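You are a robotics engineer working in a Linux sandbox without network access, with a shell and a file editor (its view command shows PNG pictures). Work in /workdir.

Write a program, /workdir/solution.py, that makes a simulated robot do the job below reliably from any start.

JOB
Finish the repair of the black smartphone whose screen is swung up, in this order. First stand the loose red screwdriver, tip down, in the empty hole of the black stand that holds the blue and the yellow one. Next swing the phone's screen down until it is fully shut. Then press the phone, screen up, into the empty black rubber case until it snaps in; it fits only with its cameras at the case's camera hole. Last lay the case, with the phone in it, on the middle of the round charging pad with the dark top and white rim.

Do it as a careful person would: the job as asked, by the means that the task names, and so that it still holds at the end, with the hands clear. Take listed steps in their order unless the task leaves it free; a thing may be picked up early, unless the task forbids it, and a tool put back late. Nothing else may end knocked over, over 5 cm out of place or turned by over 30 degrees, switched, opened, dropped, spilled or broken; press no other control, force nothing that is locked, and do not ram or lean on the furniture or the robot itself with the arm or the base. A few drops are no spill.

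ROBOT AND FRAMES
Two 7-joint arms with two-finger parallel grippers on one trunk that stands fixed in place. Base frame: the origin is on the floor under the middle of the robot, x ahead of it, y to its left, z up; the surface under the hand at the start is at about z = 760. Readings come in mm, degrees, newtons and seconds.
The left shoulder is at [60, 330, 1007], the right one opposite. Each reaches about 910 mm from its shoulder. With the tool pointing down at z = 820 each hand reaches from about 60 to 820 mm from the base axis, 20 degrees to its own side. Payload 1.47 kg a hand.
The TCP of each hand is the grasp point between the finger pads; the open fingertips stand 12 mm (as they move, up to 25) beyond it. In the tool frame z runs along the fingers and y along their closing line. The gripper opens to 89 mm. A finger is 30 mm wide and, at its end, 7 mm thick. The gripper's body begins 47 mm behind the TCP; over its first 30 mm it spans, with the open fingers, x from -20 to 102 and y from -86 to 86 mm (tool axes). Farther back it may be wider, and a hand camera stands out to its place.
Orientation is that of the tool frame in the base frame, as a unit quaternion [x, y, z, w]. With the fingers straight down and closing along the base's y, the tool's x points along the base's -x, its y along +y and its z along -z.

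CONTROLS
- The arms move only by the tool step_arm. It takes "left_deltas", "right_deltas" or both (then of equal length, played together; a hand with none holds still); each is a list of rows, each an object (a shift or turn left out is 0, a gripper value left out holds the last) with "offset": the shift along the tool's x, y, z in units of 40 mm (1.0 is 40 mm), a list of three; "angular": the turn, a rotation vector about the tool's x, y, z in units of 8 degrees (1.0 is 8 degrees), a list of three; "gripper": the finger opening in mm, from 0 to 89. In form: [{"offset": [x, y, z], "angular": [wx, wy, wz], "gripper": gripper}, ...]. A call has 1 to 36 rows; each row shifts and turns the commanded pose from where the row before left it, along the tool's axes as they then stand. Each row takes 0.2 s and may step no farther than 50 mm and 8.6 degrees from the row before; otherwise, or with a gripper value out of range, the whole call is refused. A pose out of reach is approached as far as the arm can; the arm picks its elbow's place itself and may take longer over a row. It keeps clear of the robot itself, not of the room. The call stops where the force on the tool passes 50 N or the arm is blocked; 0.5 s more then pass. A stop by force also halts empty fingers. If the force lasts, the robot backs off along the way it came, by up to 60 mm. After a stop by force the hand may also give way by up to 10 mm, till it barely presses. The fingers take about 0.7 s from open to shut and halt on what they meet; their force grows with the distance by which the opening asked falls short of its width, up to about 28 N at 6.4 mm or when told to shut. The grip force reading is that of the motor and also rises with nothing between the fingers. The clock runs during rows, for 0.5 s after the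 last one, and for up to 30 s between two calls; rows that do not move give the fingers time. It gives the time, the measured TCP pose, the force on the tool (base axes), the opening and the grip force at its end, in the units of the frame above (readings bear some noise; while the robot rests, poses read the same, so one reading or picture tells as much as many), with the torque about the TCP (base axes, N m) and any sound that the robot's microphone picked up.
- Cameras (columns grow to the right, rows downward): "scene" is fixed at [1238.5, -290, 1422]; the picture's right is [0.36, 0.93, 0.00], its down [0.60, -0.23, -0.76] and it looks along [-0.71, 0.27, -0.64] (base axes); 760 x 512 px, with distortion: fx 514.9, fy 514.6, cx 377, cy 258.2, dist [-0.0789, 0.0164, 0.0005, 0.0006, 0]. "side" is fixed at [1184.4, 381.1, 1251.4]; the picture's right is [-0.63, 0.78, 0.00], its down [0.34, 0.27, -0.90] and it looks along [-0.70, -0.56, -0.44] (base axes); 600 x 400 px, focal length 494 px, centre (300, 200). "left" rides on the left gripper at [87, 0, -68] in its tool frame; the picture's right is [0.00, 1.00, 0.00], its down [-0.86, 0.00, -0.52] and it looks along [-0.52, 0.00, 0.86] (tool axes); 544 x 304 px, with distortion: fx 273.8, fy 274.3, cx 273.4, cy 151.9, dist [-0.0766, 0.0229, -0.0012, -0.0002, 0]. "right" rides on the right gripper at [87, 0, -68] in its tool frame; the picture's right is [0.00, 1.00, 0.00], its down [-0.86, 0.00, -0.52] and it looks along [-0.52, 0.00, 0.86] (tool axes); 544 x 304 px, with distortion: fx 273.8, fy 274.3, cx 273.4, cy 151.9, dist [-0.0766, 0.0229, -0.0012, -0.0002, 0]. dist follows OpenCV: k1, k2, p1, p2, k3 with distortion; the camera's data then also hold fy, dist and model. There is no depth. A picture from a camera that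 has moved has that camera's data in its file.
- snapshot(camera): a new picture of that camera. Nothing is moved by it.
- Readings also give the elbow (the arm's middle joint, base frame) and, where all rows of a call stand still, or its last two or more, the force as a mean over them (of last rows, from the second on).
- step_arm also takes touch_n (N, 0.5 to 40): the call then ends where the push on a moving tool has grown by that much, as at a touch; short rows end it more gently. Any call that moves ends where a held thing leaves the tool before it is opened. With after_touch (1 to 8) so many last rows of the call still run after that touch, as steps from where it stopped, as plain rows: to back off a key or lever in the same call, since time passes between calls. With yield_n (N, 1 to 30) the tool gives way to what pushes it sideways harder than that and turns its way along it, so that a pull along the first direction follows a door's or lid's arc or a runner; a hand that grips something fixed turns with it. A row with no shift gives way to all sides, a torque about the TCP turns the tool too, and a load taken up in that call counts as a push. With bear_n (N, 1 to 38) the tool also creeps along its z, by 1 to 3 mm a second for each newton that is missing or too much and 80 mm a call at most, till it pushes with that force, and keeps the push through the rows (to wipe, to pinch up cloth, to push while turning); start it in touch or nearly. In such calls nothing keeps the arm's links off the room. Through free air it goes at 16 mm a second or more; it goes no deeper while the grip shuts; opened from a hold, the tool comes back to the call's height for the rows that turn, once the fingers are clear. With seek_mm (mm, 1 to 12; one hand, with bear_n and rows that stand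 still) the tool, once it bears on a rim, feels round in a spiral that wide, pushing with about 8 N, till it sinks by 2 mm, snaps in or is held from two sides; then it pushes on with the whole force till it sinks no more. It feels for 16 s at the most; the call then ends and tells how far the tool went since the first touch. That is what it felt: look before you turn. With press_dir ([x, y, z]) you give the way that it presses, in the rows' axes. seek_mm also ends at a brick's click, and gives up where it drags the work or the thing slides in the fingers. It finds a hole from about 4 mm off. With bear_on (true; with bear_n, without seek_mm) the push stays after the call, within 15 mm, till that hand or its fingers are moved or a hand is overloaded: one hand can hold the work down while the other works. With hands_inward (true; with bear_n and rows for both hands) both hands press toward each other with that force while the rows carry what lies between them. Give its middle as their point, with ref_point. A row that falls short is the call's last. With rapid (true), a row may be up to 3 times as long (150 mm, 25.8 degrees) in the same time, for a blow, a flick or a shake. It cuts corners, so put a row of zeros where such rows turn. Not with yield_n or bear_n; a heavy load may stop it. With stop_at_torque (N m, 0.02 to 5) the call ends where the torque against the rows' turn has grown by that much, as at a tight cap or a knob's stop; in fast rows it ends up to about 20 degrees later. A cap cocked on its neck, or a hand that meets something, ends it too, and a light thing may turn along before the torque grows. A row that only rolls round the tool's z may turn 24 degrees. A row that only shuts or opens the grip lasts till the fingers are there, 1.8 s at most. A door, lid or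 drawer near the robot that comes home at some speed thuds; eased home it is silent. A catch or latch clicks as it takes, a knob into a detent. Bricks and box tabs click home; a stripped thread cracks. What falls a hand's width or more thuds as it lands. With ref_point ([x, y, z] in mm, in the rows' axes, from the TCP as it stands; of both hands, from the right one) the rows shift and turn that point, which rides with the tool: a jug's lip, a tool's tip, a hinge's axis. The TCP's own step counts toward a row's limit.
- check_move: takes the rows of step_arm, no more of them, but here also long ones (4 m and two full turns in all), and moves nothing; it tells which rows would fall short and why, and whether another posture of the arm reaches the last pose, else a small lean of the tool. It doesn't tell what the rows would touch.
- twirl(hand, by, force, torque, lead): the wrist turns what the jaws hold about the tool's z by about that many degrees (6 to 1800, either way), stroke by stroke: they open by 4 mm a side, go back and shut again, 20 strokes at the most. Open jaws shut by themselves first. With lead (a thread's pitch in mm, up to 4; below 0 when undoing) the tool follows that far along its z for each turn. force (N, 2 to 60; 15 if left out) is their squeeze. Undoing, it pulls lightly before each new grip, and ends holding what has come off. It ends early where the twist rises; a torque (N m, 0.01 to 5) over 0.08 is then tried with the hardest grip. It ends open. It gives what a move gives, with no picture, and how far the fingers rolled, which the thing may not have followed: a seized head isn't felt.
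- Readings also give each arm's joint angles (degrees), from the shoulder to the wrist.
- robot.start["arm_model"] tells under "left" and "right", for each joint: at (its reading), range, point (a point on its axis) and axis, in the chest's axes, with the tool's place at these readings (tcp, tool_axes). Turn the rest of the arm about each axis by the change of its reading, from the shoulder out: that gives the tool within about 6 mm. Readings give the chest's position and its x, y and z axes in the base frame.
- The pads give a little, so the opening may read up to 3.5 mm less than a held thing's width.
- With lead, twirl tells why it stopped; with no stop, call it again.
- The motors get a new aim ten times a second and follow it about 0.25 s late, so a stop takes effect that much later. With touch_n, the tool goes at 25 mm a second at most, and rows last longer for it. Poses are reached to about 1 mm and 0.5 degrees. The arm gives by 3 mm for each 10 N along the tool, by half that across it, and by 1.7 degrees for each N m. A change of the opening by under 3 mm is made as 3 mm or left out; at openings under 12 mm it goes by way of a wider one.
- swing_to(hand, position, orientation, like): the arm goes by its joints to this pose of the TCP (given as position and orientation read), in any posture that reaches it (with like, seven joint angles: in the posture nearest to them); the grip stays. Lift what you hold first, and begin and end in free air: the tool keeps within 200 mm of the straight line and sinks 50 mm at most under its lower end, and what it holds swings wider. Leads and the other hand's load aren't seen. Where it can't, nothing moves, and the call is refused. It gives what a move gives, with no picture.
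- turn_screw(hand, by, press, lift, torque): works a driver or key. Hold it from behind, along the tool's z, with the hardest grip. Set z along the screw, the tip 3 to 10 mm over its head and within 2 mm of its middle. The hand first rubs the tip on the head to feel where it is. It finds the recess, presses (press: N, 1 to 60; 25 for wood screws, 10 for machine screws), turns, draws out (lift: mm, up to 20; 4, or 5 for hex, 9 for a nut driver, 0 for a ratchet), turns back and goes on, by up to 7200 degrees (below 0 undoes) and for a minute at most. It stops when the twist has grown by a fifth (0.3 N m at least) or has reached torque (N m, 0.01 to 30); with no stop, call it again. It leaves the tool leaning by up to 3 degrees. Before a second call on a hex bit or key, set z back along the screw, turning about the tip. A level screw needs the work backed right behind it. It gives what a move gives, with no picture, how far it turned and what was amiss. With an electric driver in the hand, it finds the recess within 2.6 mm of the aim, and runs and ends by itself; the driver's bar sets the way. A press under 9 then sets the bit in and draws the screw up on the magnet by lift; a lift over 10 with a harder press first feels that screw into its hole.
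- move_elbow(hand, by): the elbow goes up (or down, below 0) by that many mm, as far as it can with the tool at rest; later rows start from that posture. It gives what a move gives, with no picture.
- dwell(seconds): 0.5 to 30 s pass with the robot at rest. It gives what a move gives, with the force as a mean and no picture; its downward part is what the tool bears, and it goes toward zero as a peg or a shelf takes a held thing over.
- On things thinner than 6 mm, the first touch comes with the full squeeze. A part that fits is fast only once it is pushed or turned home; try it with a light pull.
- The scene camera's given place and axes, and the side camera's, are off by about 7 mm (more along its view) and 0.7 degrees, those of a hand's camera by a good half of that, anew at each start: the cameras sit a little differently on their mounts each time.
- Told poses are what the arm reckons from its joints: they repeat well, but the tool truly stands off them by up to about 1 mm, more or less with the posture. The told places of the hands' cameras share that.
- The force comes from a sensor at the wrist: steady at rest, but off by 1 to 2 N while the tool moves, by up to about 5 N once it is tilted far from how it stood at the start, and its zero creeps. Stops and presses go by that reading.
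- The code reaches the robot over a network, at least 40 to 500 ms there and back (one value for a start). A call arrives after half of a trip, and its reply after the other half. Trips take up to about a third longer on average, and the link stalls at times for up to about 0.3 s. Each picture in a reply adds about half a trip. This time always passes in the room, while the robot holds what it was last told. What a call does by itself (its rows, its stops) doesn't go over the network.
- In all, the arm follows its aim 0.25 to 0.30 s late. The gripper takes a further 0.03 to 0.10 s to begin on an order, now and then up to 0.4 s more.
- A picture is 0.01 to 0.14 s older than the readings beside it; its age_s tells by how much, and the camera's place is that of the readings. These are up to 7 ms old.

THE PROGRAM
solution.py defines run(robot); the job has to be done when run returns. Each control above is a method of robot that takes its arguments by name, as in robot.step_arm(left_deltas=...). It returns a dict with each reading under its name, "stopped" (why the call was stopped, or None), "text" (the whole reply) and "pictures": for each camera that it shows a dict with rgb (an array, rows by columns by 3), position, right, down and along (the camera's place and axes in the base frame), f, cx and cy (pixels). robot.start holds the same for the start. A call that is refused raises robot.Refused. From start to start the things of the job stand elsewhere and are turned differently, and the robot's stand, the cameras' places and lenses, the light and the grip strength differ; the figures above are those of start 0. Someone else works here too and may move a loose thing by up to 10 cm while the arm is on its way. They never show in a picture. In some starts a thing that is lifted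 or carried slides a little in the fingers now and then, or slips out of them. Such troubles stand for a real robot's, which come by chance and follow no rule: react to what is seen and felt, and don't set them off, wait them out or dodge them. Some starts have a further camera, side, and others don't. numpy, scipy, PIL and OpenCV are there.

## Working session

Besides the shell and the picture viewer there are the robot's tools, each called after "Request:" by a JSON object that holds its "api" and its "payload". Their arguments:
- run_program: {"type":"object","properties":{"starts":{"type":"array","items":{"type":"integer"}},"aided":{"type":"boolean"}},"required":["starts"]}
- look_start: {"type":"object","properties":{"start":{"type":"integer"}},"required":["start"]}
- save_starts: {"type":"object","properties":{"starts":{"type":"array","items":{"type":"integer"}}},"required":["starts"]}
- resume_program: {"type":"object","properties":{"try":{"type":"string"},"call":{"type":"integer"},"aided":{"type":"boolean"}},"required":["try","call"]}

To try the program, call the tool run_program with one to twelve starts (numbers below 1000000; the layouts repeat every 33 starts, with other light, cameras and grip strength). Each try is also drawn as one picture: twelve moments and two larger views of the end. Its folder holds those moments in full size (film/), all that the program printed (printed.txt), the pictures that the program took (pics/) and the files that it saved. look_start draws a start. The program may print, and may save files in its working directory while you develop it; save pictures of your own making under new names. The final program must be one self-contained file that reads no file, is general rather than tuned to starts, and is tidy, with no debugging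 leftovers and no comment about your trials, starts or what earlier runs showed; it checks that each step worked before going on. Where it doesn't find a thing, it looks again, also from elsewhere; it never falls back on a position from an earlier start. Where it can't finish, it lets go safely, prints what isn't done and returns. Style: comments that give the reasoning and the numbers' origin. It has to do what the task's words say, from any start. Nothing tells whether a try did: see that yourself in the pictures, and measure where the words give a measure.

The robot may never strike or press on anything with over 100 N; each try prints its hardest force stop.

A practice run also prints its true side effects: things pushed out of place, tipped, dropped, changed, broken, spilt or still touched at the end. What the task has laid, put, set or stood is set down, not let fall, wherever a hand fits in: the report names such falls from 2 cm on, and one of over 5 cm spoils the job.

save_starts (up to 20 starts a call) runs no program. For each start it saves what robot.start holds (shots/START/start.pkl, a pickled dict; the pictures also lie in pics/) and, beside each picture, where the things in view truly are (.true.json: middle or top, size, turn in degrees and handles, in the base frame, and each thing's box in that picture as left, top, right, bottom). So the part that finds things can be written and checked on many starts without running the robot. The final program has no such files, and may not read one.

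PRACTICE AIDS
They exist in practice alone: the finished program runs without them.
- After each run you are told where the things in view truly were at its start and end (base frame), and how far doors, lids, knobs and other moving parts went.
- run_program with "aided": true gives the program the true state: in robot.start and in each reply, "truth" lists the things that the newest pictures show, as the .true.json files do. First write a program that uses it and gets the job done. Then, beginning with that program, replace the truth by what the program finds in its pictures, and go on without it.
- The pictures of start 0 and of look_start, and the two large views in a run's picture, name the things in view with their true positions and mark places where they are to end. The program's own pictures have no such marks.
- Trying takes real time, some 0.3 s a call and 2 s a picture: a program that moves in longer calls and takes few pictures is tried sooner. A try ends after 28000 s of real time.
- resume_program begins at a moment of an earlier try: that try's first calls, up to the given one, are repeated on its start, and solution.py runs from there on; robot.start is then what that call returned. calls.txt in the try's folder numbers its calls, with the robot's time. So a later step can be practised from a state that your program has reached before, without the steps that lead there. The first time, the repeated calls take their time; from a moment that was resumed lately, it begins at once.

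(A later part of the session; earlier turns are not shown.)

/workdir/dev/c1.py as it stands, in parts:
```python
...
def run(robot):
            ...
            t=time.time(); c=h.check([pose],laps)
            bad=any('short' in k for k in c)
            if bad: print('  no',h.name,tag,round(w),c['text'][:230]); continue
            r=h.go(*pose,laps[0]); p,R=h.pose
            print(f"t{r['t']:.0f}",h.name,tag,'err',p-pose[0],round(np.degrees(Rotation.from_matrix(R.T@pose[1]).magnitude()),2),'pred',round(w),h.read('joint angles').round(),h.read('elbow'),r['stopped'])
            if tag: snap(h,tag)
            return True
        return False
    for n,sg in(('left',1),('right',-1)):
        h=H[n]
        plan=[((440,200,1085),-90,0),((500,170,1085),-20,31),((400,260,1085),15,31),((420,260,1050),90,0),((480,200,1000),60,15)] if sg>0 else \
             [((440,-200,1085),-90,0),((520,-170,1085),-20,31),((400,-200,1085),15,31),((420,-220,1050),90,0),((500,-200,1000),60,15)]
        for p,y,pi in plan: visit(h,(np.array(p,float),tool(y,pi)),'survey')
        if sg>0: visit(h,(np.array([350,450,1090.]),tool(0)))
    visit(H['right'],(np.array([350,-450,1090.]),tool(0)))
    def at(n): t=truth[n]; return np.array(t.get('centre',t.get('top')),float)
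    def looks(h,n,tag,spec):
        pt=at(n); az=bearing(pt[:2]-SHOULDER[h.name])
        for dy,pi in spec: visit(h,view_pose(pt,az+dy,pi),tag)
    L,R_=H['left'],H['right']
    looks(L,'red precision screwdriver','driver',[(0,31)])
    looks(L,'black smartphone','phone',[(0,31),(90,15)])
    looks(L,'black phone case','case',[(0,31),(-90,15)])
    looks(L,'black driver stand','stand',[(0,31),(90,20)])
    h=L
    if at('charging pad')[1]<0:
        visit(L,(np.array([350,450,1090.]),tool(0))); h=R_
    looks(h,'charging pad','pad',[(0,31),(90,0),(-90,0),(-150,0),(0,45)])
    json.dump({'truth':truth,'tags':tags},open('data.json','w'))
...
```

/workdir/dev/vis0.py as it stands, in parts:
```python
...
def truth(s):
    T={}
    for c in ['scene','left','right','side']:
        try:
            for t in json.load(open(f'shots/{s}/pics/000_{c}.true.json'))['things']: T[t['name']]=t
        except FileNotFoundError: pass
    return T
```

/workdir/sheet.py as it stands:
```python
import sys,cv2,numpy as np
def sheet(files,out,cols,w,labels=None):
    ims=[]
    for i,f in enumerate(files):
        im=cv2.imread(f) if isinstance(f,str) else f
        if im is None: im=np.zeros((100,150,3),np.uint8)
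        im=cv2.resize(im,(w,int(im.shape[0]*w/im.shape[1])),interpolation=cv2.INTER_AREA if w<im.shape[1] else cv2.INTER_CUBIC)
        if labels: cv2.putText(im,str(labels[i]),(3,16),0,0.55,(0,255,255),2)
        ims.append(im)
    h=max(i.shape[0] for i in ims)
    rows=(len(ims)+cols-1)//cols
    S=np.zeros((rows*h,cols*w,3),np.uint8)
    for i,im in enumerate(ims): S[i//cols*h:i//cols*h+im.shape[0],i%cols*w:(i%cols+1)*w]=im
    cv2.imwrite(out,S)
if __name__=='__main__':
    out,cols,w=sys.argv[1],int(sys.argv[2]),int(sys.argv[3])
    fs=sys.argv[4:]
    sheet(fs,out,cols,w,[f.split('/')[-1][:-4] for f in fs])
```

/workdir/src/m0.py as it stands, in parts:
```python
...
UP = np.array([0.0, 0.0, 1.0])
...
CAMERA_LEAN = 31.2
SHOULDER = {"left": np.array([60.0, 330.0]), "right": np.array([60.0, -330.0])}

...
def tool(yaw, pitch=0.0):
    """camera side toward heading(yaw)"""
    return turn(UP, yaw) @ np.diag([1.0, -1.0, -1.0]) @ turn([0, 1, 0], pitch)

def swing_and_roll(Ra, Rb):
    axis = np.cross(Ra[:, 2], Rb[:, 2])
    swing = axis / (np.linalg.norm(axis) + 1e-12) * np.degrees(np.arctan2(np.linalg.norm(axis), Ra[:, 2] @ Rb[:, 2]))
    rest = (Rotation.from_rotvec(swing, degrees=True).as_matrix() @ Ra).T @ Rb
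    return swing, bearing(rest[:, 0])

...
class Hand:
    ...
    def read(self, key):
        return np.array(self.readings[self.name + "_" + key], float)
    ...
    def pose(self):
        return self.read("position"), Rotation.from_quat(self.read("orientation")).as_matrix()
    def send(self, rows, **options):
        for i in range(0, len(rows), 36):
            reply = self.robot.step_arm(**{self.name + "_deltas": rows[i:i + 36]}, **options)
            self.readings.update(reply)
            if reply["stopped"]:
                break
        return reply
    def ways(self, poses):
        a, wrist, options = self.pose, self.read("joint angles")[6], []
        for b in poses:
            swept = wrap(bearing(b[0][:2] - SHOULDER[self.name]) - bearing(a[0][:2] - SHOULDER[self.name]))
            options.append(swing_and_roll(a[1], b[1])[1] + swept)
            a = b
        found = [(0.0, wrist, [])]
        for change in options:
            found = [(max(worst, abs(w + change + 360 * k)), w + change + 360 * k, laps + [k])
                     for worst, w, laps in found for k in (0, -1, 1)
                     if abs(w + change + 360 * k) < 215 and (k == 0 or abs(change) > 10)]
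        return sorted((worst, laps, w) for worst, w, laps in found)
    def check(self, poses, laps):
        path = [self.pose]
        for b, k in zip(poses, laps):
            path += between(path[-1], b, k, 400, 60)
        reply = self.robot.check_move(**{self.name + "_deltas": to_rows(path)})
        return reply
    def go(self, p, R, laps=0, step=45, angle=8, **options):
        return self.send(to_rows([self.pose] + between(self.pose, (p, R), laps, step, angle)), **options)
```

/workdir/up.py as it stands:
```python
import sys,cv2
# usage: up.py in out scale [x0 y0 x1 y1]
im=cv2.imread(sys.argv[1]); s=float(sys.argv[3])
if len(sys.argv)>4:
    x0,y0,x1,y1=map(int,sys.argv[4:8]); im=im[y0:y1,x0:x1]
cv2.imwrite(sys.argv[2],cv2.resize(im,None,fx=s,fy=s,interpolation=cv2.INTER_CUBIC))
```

View /workdir/v/a.png

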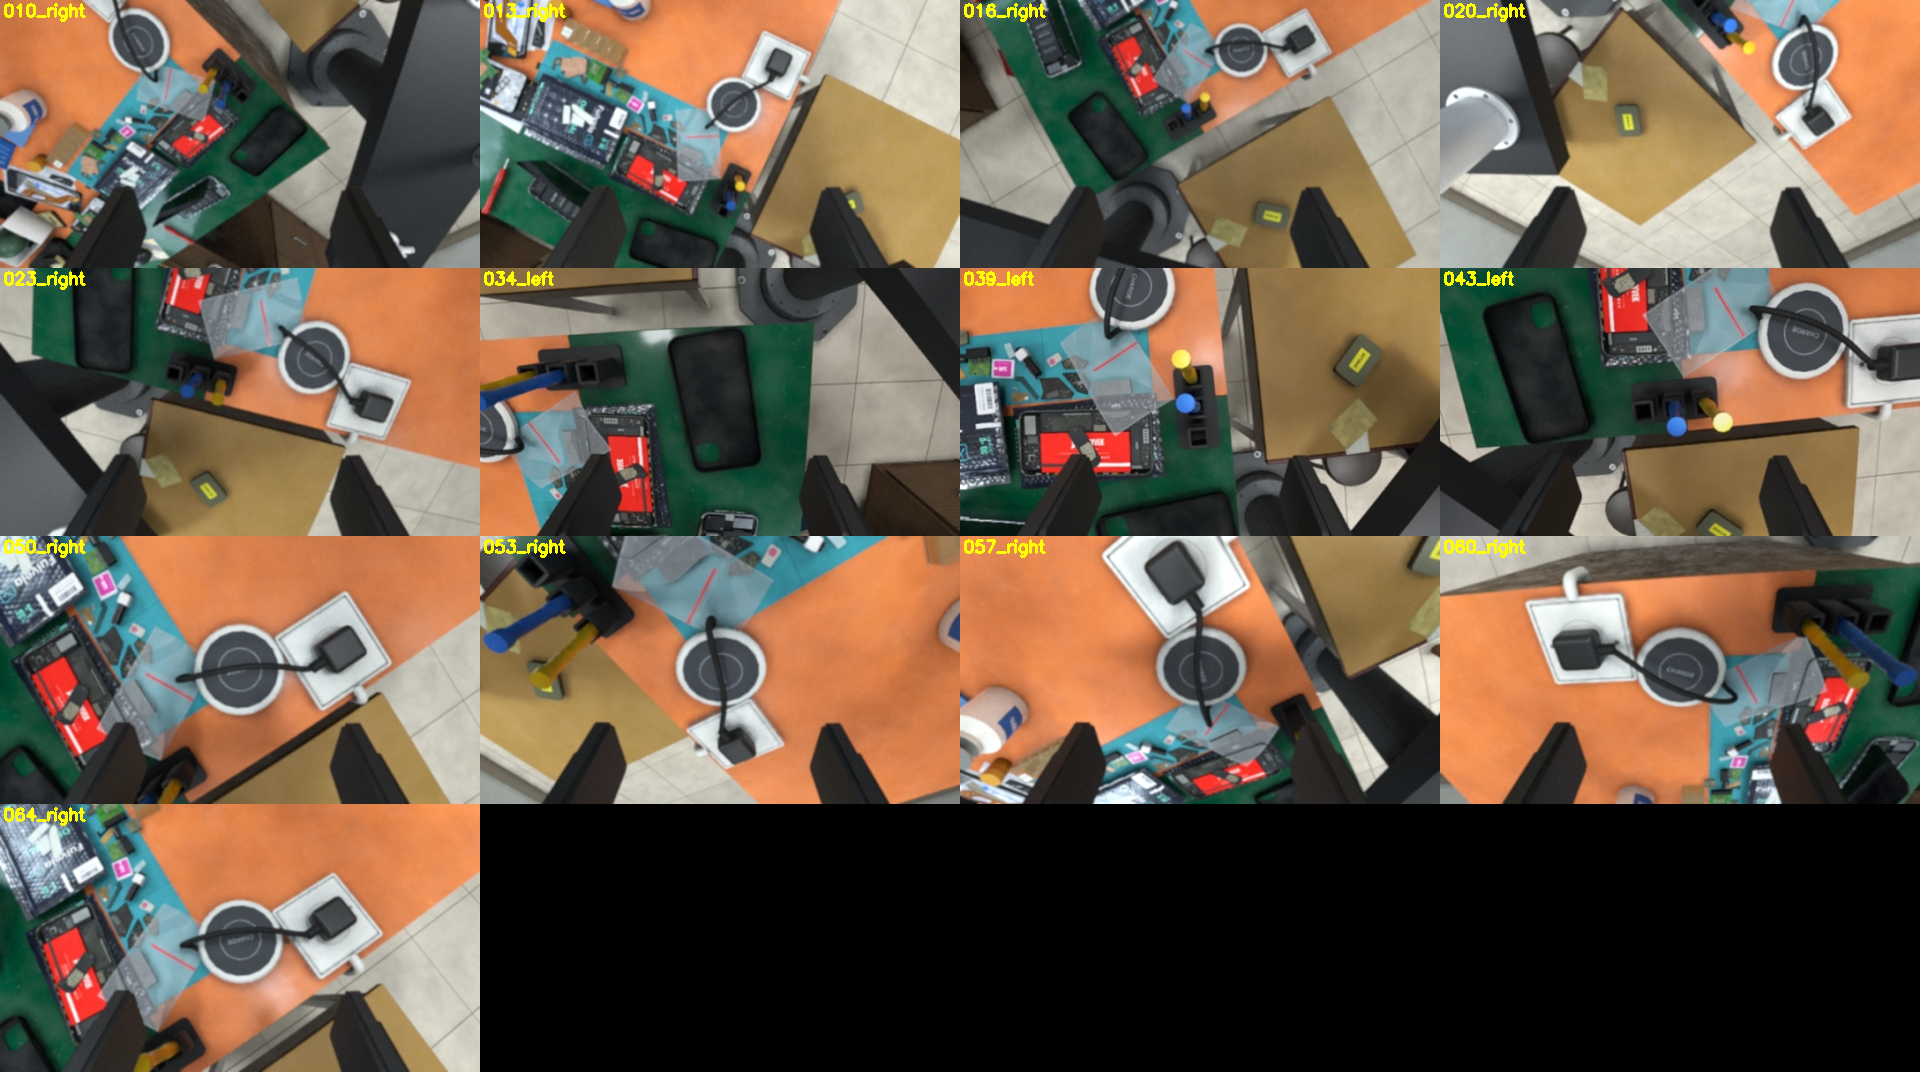

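```bash
cd /workdir; python3 - <<'E'
import pickle,numpy as np
s=pickle.load(open('shots/10/start.pkl','rb'))
for h in ('left','right'):
    m=s['arm_model'][h]; print(h,m['axis'][6],m['tool_axes'][2],m['axis'][0],m['point'][0],m['range'])
E
sed -n '64,68p' runs/012_start10/calls.txt | cut -c1-150
cat > dev/c2.py <<'E'
import builtins, json, time
np.set_printoptions(precision=2, suppress=True, linewidth=160)
_log=open('log.txt','w')
def print(*a,**k): builtins.print(*a,file=_log,flush=True)
def run(robot):
    rd=dict(robot.start); h=Hand(robot,'right',rd); truth={}
    def snap(c):
        r=robot.snapshot(camera=c); rd.update(r)
        for t in r['truth']: truth[t['name']]=t
    def st(tag,r):
        snap('right'); snap('scene')
        k=truth['black phone case'];p=truth['charging pad'];c=truth['wireless charging pad cord']
        print(tag,h.pose[0],h.read('force'),r['stopped'] and r['stopped'][:30],'case',k['centre'],k['yaw'],k['tilt'],k['foot_top_z'],'pad',p['top'],p['yaw'],'cord',c['centre'],c['top_z'])
    def visit(p,R,**kw):
        for worst,laps,w in h.ways([(p,R)]):
            if any('short' in k for k in h.check([(p,R)],laps)): print('no'); continue
            return h.go(p,R,laps[0],**kw)
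    c=np.array([392,-32,760+16+1.5]); R=tool(-128+180)
    visit(c+UP*150,R); h.go(c,R); h.send([{'gripper':0}]); r=h.go(c+UP*140,R); st('lift',r)
    pad=np.array([597,-219,c[2]+10]); R=tool(25)
    visit(pad+UP*130,R); r=h.go(pad+UP*40,R); st('above',r)
    for z in (20,12,6,3,0):
        r=h.go(pad+UP*z,R,step=2,touch_n=6); r=robot.dwell(seconds=.5); rd.update(r); st('down%d'%z,r)
    r=h.send([{'gripper':89}]); r=h.go(pad+UP*60,R); st('released',r)
E
cat src/m0.py dev/c2.py > solution.py
```

```text
left [-0.0009, -0.0027, 1.0] [0.0009, 0.0027, -1.0] [0.0, 0.0, -1.0] [60.0, 330.0, 0.0] [[-175.0, 175.0], [-116.0, 118.0], [-175.0, 175.0], [-3.0, 181.0], [-175.0, 175.0], [-95.0, 178.0], [-175.0, 175.0]]
right [0.0004, 0.0004, -1.0] [0.0004, 0.0004, -1.0] [0.0, 0.0, 1.0] [60.0, -330.0, 0.0] [[-175.0, 175.0], [-116.0, 118.0], [-175.0, 175.0], [-3.0, 181.0], [-175.0, 175.0], [-95.0, 178.0], [-175.0, 175.0]]
64 62.1 s step_arm
65 63.0 s step_arm
66 63.9 s step_arm
67 64.8 s step_arm
68 65.6 s step_arm
```

Request:
{"api": "resume_program", "payload": {"try": "012_start10", "call": 60, "aided": true}}

```text
start 10: the program crashed; ended at 66 s after 7 calls; force stops 0; side effects: phone case is still touched; picture: runs/013_start10/film.png
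truly, at the start (base frame, mm): red precision screwdriver middle [608.0, 241.0, 766.0], turned -135.0 degrees; front driver stand hole top [440.0, -143.0, 764.0], turned -135.0 degrees; phone screen middle [565.0, 88.0, 804.0], turned to 95.0 degrees (shut 0.0, open 115.0); black phone case middle [392.0, -32.0, 765.0], turned -128.0 degrees; charging pad top [597.0, -219.0, 770.0], turned 115.0 degrees; blue precision screwdriver middle [463.0, -163.0, 819.0], turned -135.0 degrees; yellow precision screwdriver middle [483.0, -182.0, 819.0], turned -135.0 degrees; black phone battery middle [535.0, 122.0, 763.0], turned -143.0 degrees; black smartphone middle [542.0, 118.0, 763.0], turned -143.0 degrees; battery connector middle [543.0, 94.0, 764.0], turned to 0.0 degrees (shut 0.0, open 45.0); screen connector middle [560.0, 108.0, 764.0], turned to 0.0 degrees (shut 0.0, open 45.0); black driver stand middle [460.0, -163.0, 781.0], turned -135.0 degrees; case side button middle [440.0, -34.0, 765.0], slid to -0.0 (shut 0.0, open 1.0); black speaker module middle [525.0, -51.0, 772.0], turned 163.0 degrees; red phone battery middle [521.0, -49.0, 768.0], turned -139.0 degrees; opened phone middle [528.0, -56.0, 767.0], turned -139.0 degrees
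truly, at the end (base frame, mm): red precision screwdriver middle [608.0, 241.0, 766.0], turned -135.0 degrees; front driver stand hole top [440.0, -143.0, 764.0], turned -135.0 degrees; phone screen middle [565.0, 88.0, 804.0], turned to 95.0 degrees (shut 0.0, open 115.0); black phone case middle [393.0, -31.0, 905.0], turned -128.0 degrees; charging pad top [597.0, -219.0, 770.0], turned 115.0 degrees; case side button middle [441.0, -33.0, 905.0], slid to -0.0 (shut 0.0, open 1.0); blue precision screwdriver middle [463.0, -163.0, 819.0], turned -135.0 degrees; black speaker module middle [525.0, -51.0, 772.0], turned 163.0 degrees; yellow precision screwdriver middle [483.0, -182.0, 819.0], turned -135.0 degrees; red phone battery middle [521.0, -49.0, 768.0], turned -139.0 degrees; black driver stand middle [460.0, -163.0, 781.0], turned -135.0 degrees; opened phone middle [528.0, -56.0, 767.0], turned -139.0 degrees; flat screen pouch middle [529.0, -56.0, 762.0], turned -134.0 degrees; grey loudspeaker middle [544.0, -120.0, 763.0], turned -135.0 degrees; clear zip bag middle [554.0, -138.0, 765.0], its own corners [[506.0, -85.0, 774.0], [485.0, -154.0, 764.0], [603.0, -191.0, 761.0], [624.0, -121.0, 762.0]], 100% lying open; battery connector middle [543.0, 94.0, 764.0], turned to 0.0 degrees (shut 0.0, open 45.0)
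truly, parts that move: phone screen turns from 0 (shut) to 115 (open) degrees: 95 at the start, 95 to 95 on the way, 95 at the end; battery connector turns from 0 (shut) to 45 (open) degrees: 0 at the start, 0 to 0 on the way, 0 at the end; screen connector turns from 0 (shut) to 45 (open) degrees: 0 at the start, 0 to 0 on the way, 0 at the end; case side button slides from 0 (shut) to 1 (open) mm: -0 at the start, -0 to -0 on the way, -0 at the end
Traceback (most recent call last):
  File "solution.py", line 99, in run
    visit(c+UP*150,R); h.go(c,R); h.send([{'gripper':0}]); r=h.go(c+UP*140,R); st('lift',r)
                                                                               ~~^^^^^^^^^^
  File "solution.py", line 92, in st
    k=truth['black phone case'];p=truth['charging pad'];c=truth['wireless charging pad cord']
                                                          ~~~~~^^^^^^^^^^^^^^^^^^^^^^^^^^^^^^
KeyError: 'wireless charging pad cord'
```

```bash
cd /workdir; sed -i "s/c=truth\['wireless charging pad cord'\]/c=truth.get('wireless charging pad cord',{'centre':0,'top_z':0})/" dev/c2.py; cat src/m0.py dev/c2.py > solution.py
```

```text
(no output)
```

Request:
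{"api": "resume_program", "payload": {"try": "012_start10", "call": 60, "aided": true}}

```text
start 10: the program ran to its end; ended at 90 s after 36 calls; force stops 0; side effects: none; picture: runs/014_start10/film.png
truly, at the start (base frame, mm): red precision screwdriver middle [608.0, 241.0, 766.0], turned -135.0 degrees; front driver stand hole top [440.0, -143.0, 764.0], turned -135.0 degrees; phone screen middle [565.0, 88.0, 804.0], turned to 95.0 degrees (shut 0.0, open 115.0); black phone case middle [392.0, -32.0, 765.0], turned -128.0 degrees; charging pad top [597.0, -219.0, 770.0], turned 115.0 degrees; blue precision screwdriver middle [463.0, -163.0, 819.0], turned -135.0 degrees; yellow precision screwdriver middle [483.0, -182.0, 819.0], turned -135.0 degrees; black phone battery middle [535.0, 122.0, 763.0], turned -143.0 degrees; black smartphone middle [542.0, 118.0, 763.0], turned -143.0 degrees; battery connector middle [543.0, 94.0, 764.0], turned to 0.0 degrees (shut 0.0, open 45.0); screen connector middle [560.0, 108.0, 764.0], turned to 0.0 degrees (shut 0.0, open 45.0); black driver stand middle [460.0, -163.0, 781.0], turned -135.0 degrees; case side button middle [440.0, -34.0, 765.0], slid to -0.0 (shut 0.0, open 1.0); black speaker module middle [525.0, -51.0, 772.0], turned 163.0 degrees; red phone battery middle [521.0, -49.0, 768.0], turned -139.0 degrees; opened phone middle [528.0, -56.0, 767.0], turned -139.0 degrees
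truly, at the end (base frame, mm): red precision screwdriver middle [608.0, 241.0, 766.0], turned -135.0 degrees; front driver stand hole top [440.0, -143.0, 764.0], turned -135.0 degrees; phone screen middle [565.0, 88.0, 804.0], turned to 95.0 degrees (shut 0.0, open 115.0); black phone case middle [602.0, -216.0, 793.0], turned -156.0 degrees; charging pad top [597.0, -219.0, 770.0], turned 114.0 degrees; wireless charging pad cord middle [594.0, -213.0, 782.0]; wireless charging pad middle [597.0, -219.0, 765.0], turned 114.0 degrees; case side button middle [642.0, -241.0, 783.0], slid to -0.0 (shut 0.0, open 1.0); wireless charging pad plug middle [636.0, -311.0, 772.0], turned -135.0 degrees; yellow precision screwdriver middle [483.0, -182.0, 819.0], turned -135.0 degrees; clear zip bag middle [554.0, -138.0, 765.0], its own corners [[506.0, -85.0, 774.0], [484.0, -155.0, 764.0], [603.0, -191.0, 760.0], [624.0, -120.0, 761.0]], 100% lying open; grey earpiece flex middle [596.0, -115.0, 762.0], turned -135.0 degrees; grey loudspeaker middle [544.0, -120.0, 763.0], turned -135.0 degrees; blue precision screwdriver middle [463.0, -163.0, 819.0], turned -135.0 degrees; small chip card middle [616.0, -102.0, 762.0], turned -135.0 degrees; black sub board middle [579.0, -98.0, 762.0], turned -135.0 degrees
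truly, parts that move: phone screen turns from 0 (shut) to 115 (open) degrees: 95 at the start, 95 to 95 on the way, 95 at the end; battery connector turns from 0 (shut) to 45 (open) degrees: 0 at the start, 0 to 0 on the way, 0 at the end; screen connector turns from 0 (shut) to 45 (open) degrees: 0 at the start, 0 to 0 on the way, 0 at the end; case side button slides from 0 (shut) to 1 (open) mm: -0 at the start, -0 to -0 on the way, -0 at the end
```

```bash
cd /workdir; R=$(ls -dt runs/* | head -1); cat $R/log.txt | sed 's/\.0\b//g'; cd $R/pics; for f in $(ls *_scene.png | tail -6); do python3 ../../../up.py $f /tmp/c_$f 3 200 200 440 380; done; python3 ../../../sheet.py ../../../v/a.png 3 560 /tmp/c_*scene.png $(ls *_right.png | tail -3); rm /tmp/c_*
```

```text
lift [391.8 -31.9 917.2] [ 0.2  0.2 -0.5] None case [393, -31, 905] -128 0 [899, 910] pad [597, -219, 770] 115 cord 0 0
above [ 597.1 -221.   827.4] [ 0.   0.1 -0.2] None case [598, -220, 815] -155 0 [809, 820] pad [597, -219, 770] 115 cord [594, -215, 791] 800
down20 [ 598.1 -218.1  808.9] [ 0.3 -0.6  3.2] None case [599, -218, 796] -155 0 [790, 801] pad [597, -219, 770] 115 cord [594, -214, 784] 789
down12 [ 597.5 -218.2  802.3] [0.4 0.4 6.6] None case [599, -218, 789] -155 0 [784, 795] pad [597, -219, 770] 115 cord [594, -214, 779] 787
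down6 [ 598.2 -218.5  800.8] [0.3 0.8 5.7] None case [599, -218, 788] -155 0 [783, 793] pad [597, -219, 770] 115 cord [594, -214, 778] 786
down3 [ 598.  -218.6  800.7] [0.7 0.7 5.6] None case [599, -218, 788] -155 0 [782, 793] pad [597, -219, 770] 114 cord [594, -214, 778] 786
down0 [ 598.2 -219.   800.3] [0.7 0.7 5.5] None case [599, -218, 787] -155 0 [782, 793] pad [597, -219, 770] 114 cord [594, -214, 778] 786
released [ 595.7 -220.   843.7] [0.2 0.3 0. ] None case [602, -216, 793] -156 21 [760, 825] pad [597, -219, 770] 114 cord [594, -213, 782] 788
```

View /workdir/v/a.png

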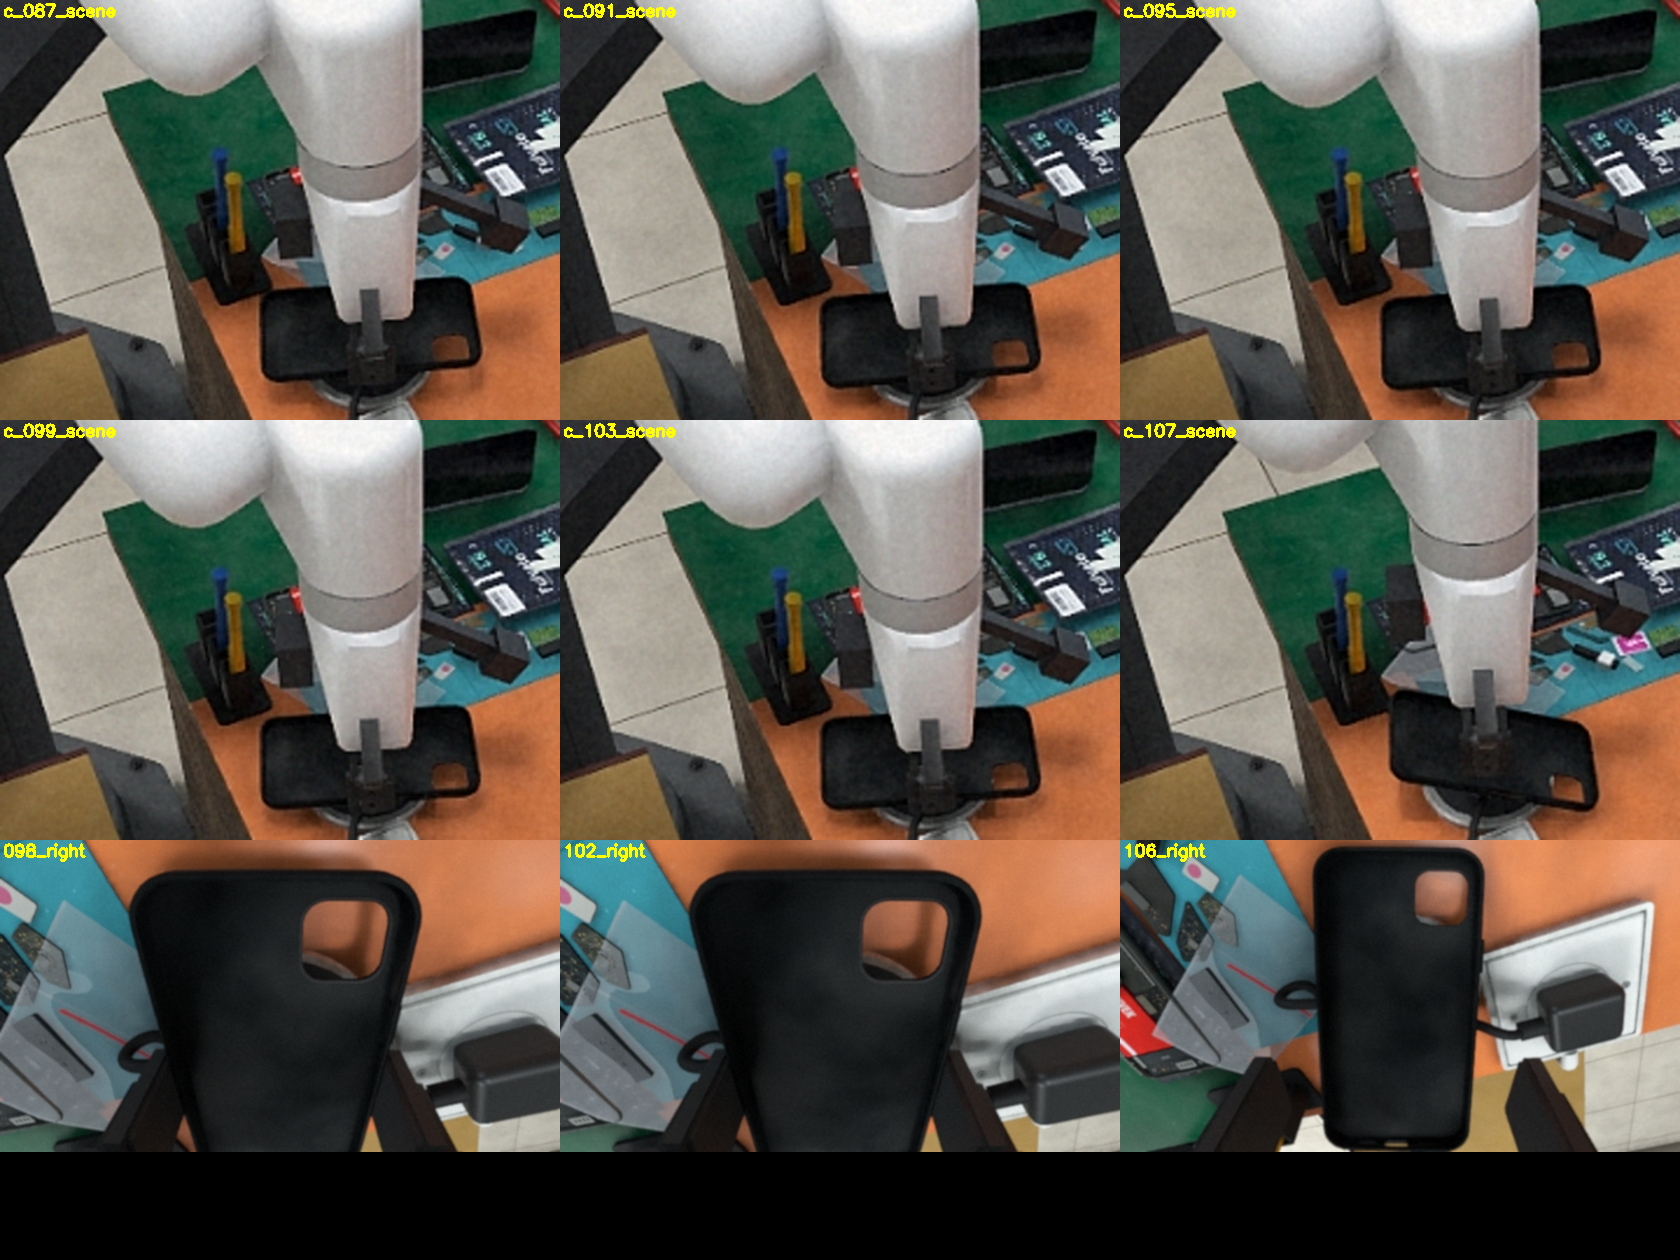

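```bash
cd /workdir; python3 - <<'E'
s=open('src/m0.py').read()
s=s.replace("options.append(swing_and_roll(a[1], b[1])[1] + swept)","options.append(swing_and_roll(a[1], b[1])[1] + swept)")
s=s.replace('a, wrist, options = self.pose, self.read("joint angles")[6], []','a, wrist, options = self.pose, -SIDE[self.name] * self.read("joint angles")[6], []')
s=s.replace('SHOULDER = {','SIDE = {"left": 1, "right": -1}\nSHOULDER = {')
open('src/m0.py','w').write(s)
s=open('dev/c1.py').read()
a=s.index("    for n,sg in((");b=s.index("    def at(n)")
s=s[:a]+'''    for n,sg in SIDE.items():
        h=H[n]
        for p,y,pi in [((420,220,1085),-90,0),((490,200,1085),-15,25),((400,200,1085),20,10),((440,200,1020),90,0)]:
            visit(h,(np.array(p,float)*[1,sg,1],tool(y*sg,pi)),'survey')
        visit(h,(np.array([350,450*sg,1090.]),tool(0)))
'''+s[b:]
a=s.index("    looks(L,'red")
s=s[:a]+'''    looks(L,'red precision screwdriver','driver',[(0,15)])
    looks(L,'black smartphone','phone',[(0,15),(90,15)])
    looks(L,'black phone case','case',[(90,10),(-90,0)])
    looks(L,'black driver stand','stand',[(-90,20),(90,15)])
    h=L
    if at('charging pad')[1]<0:
        visit(L,(np.array([350,450,1090.]),tool(0))); h=R_
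    sg=SIDE[h.name]
    looks(h,'charging pad','pad',[(135*sg,0),(45*sg,0),(-45*sg,0),(-135*sg,0)])
    json.dump({'truth':truth,'tags':tags},open('data.json','w'))
'''
open('dev/c1.py','w').write(s)
E
cat src/m0.py dev/c1.py > solution.py
```

```text
(no output)
```

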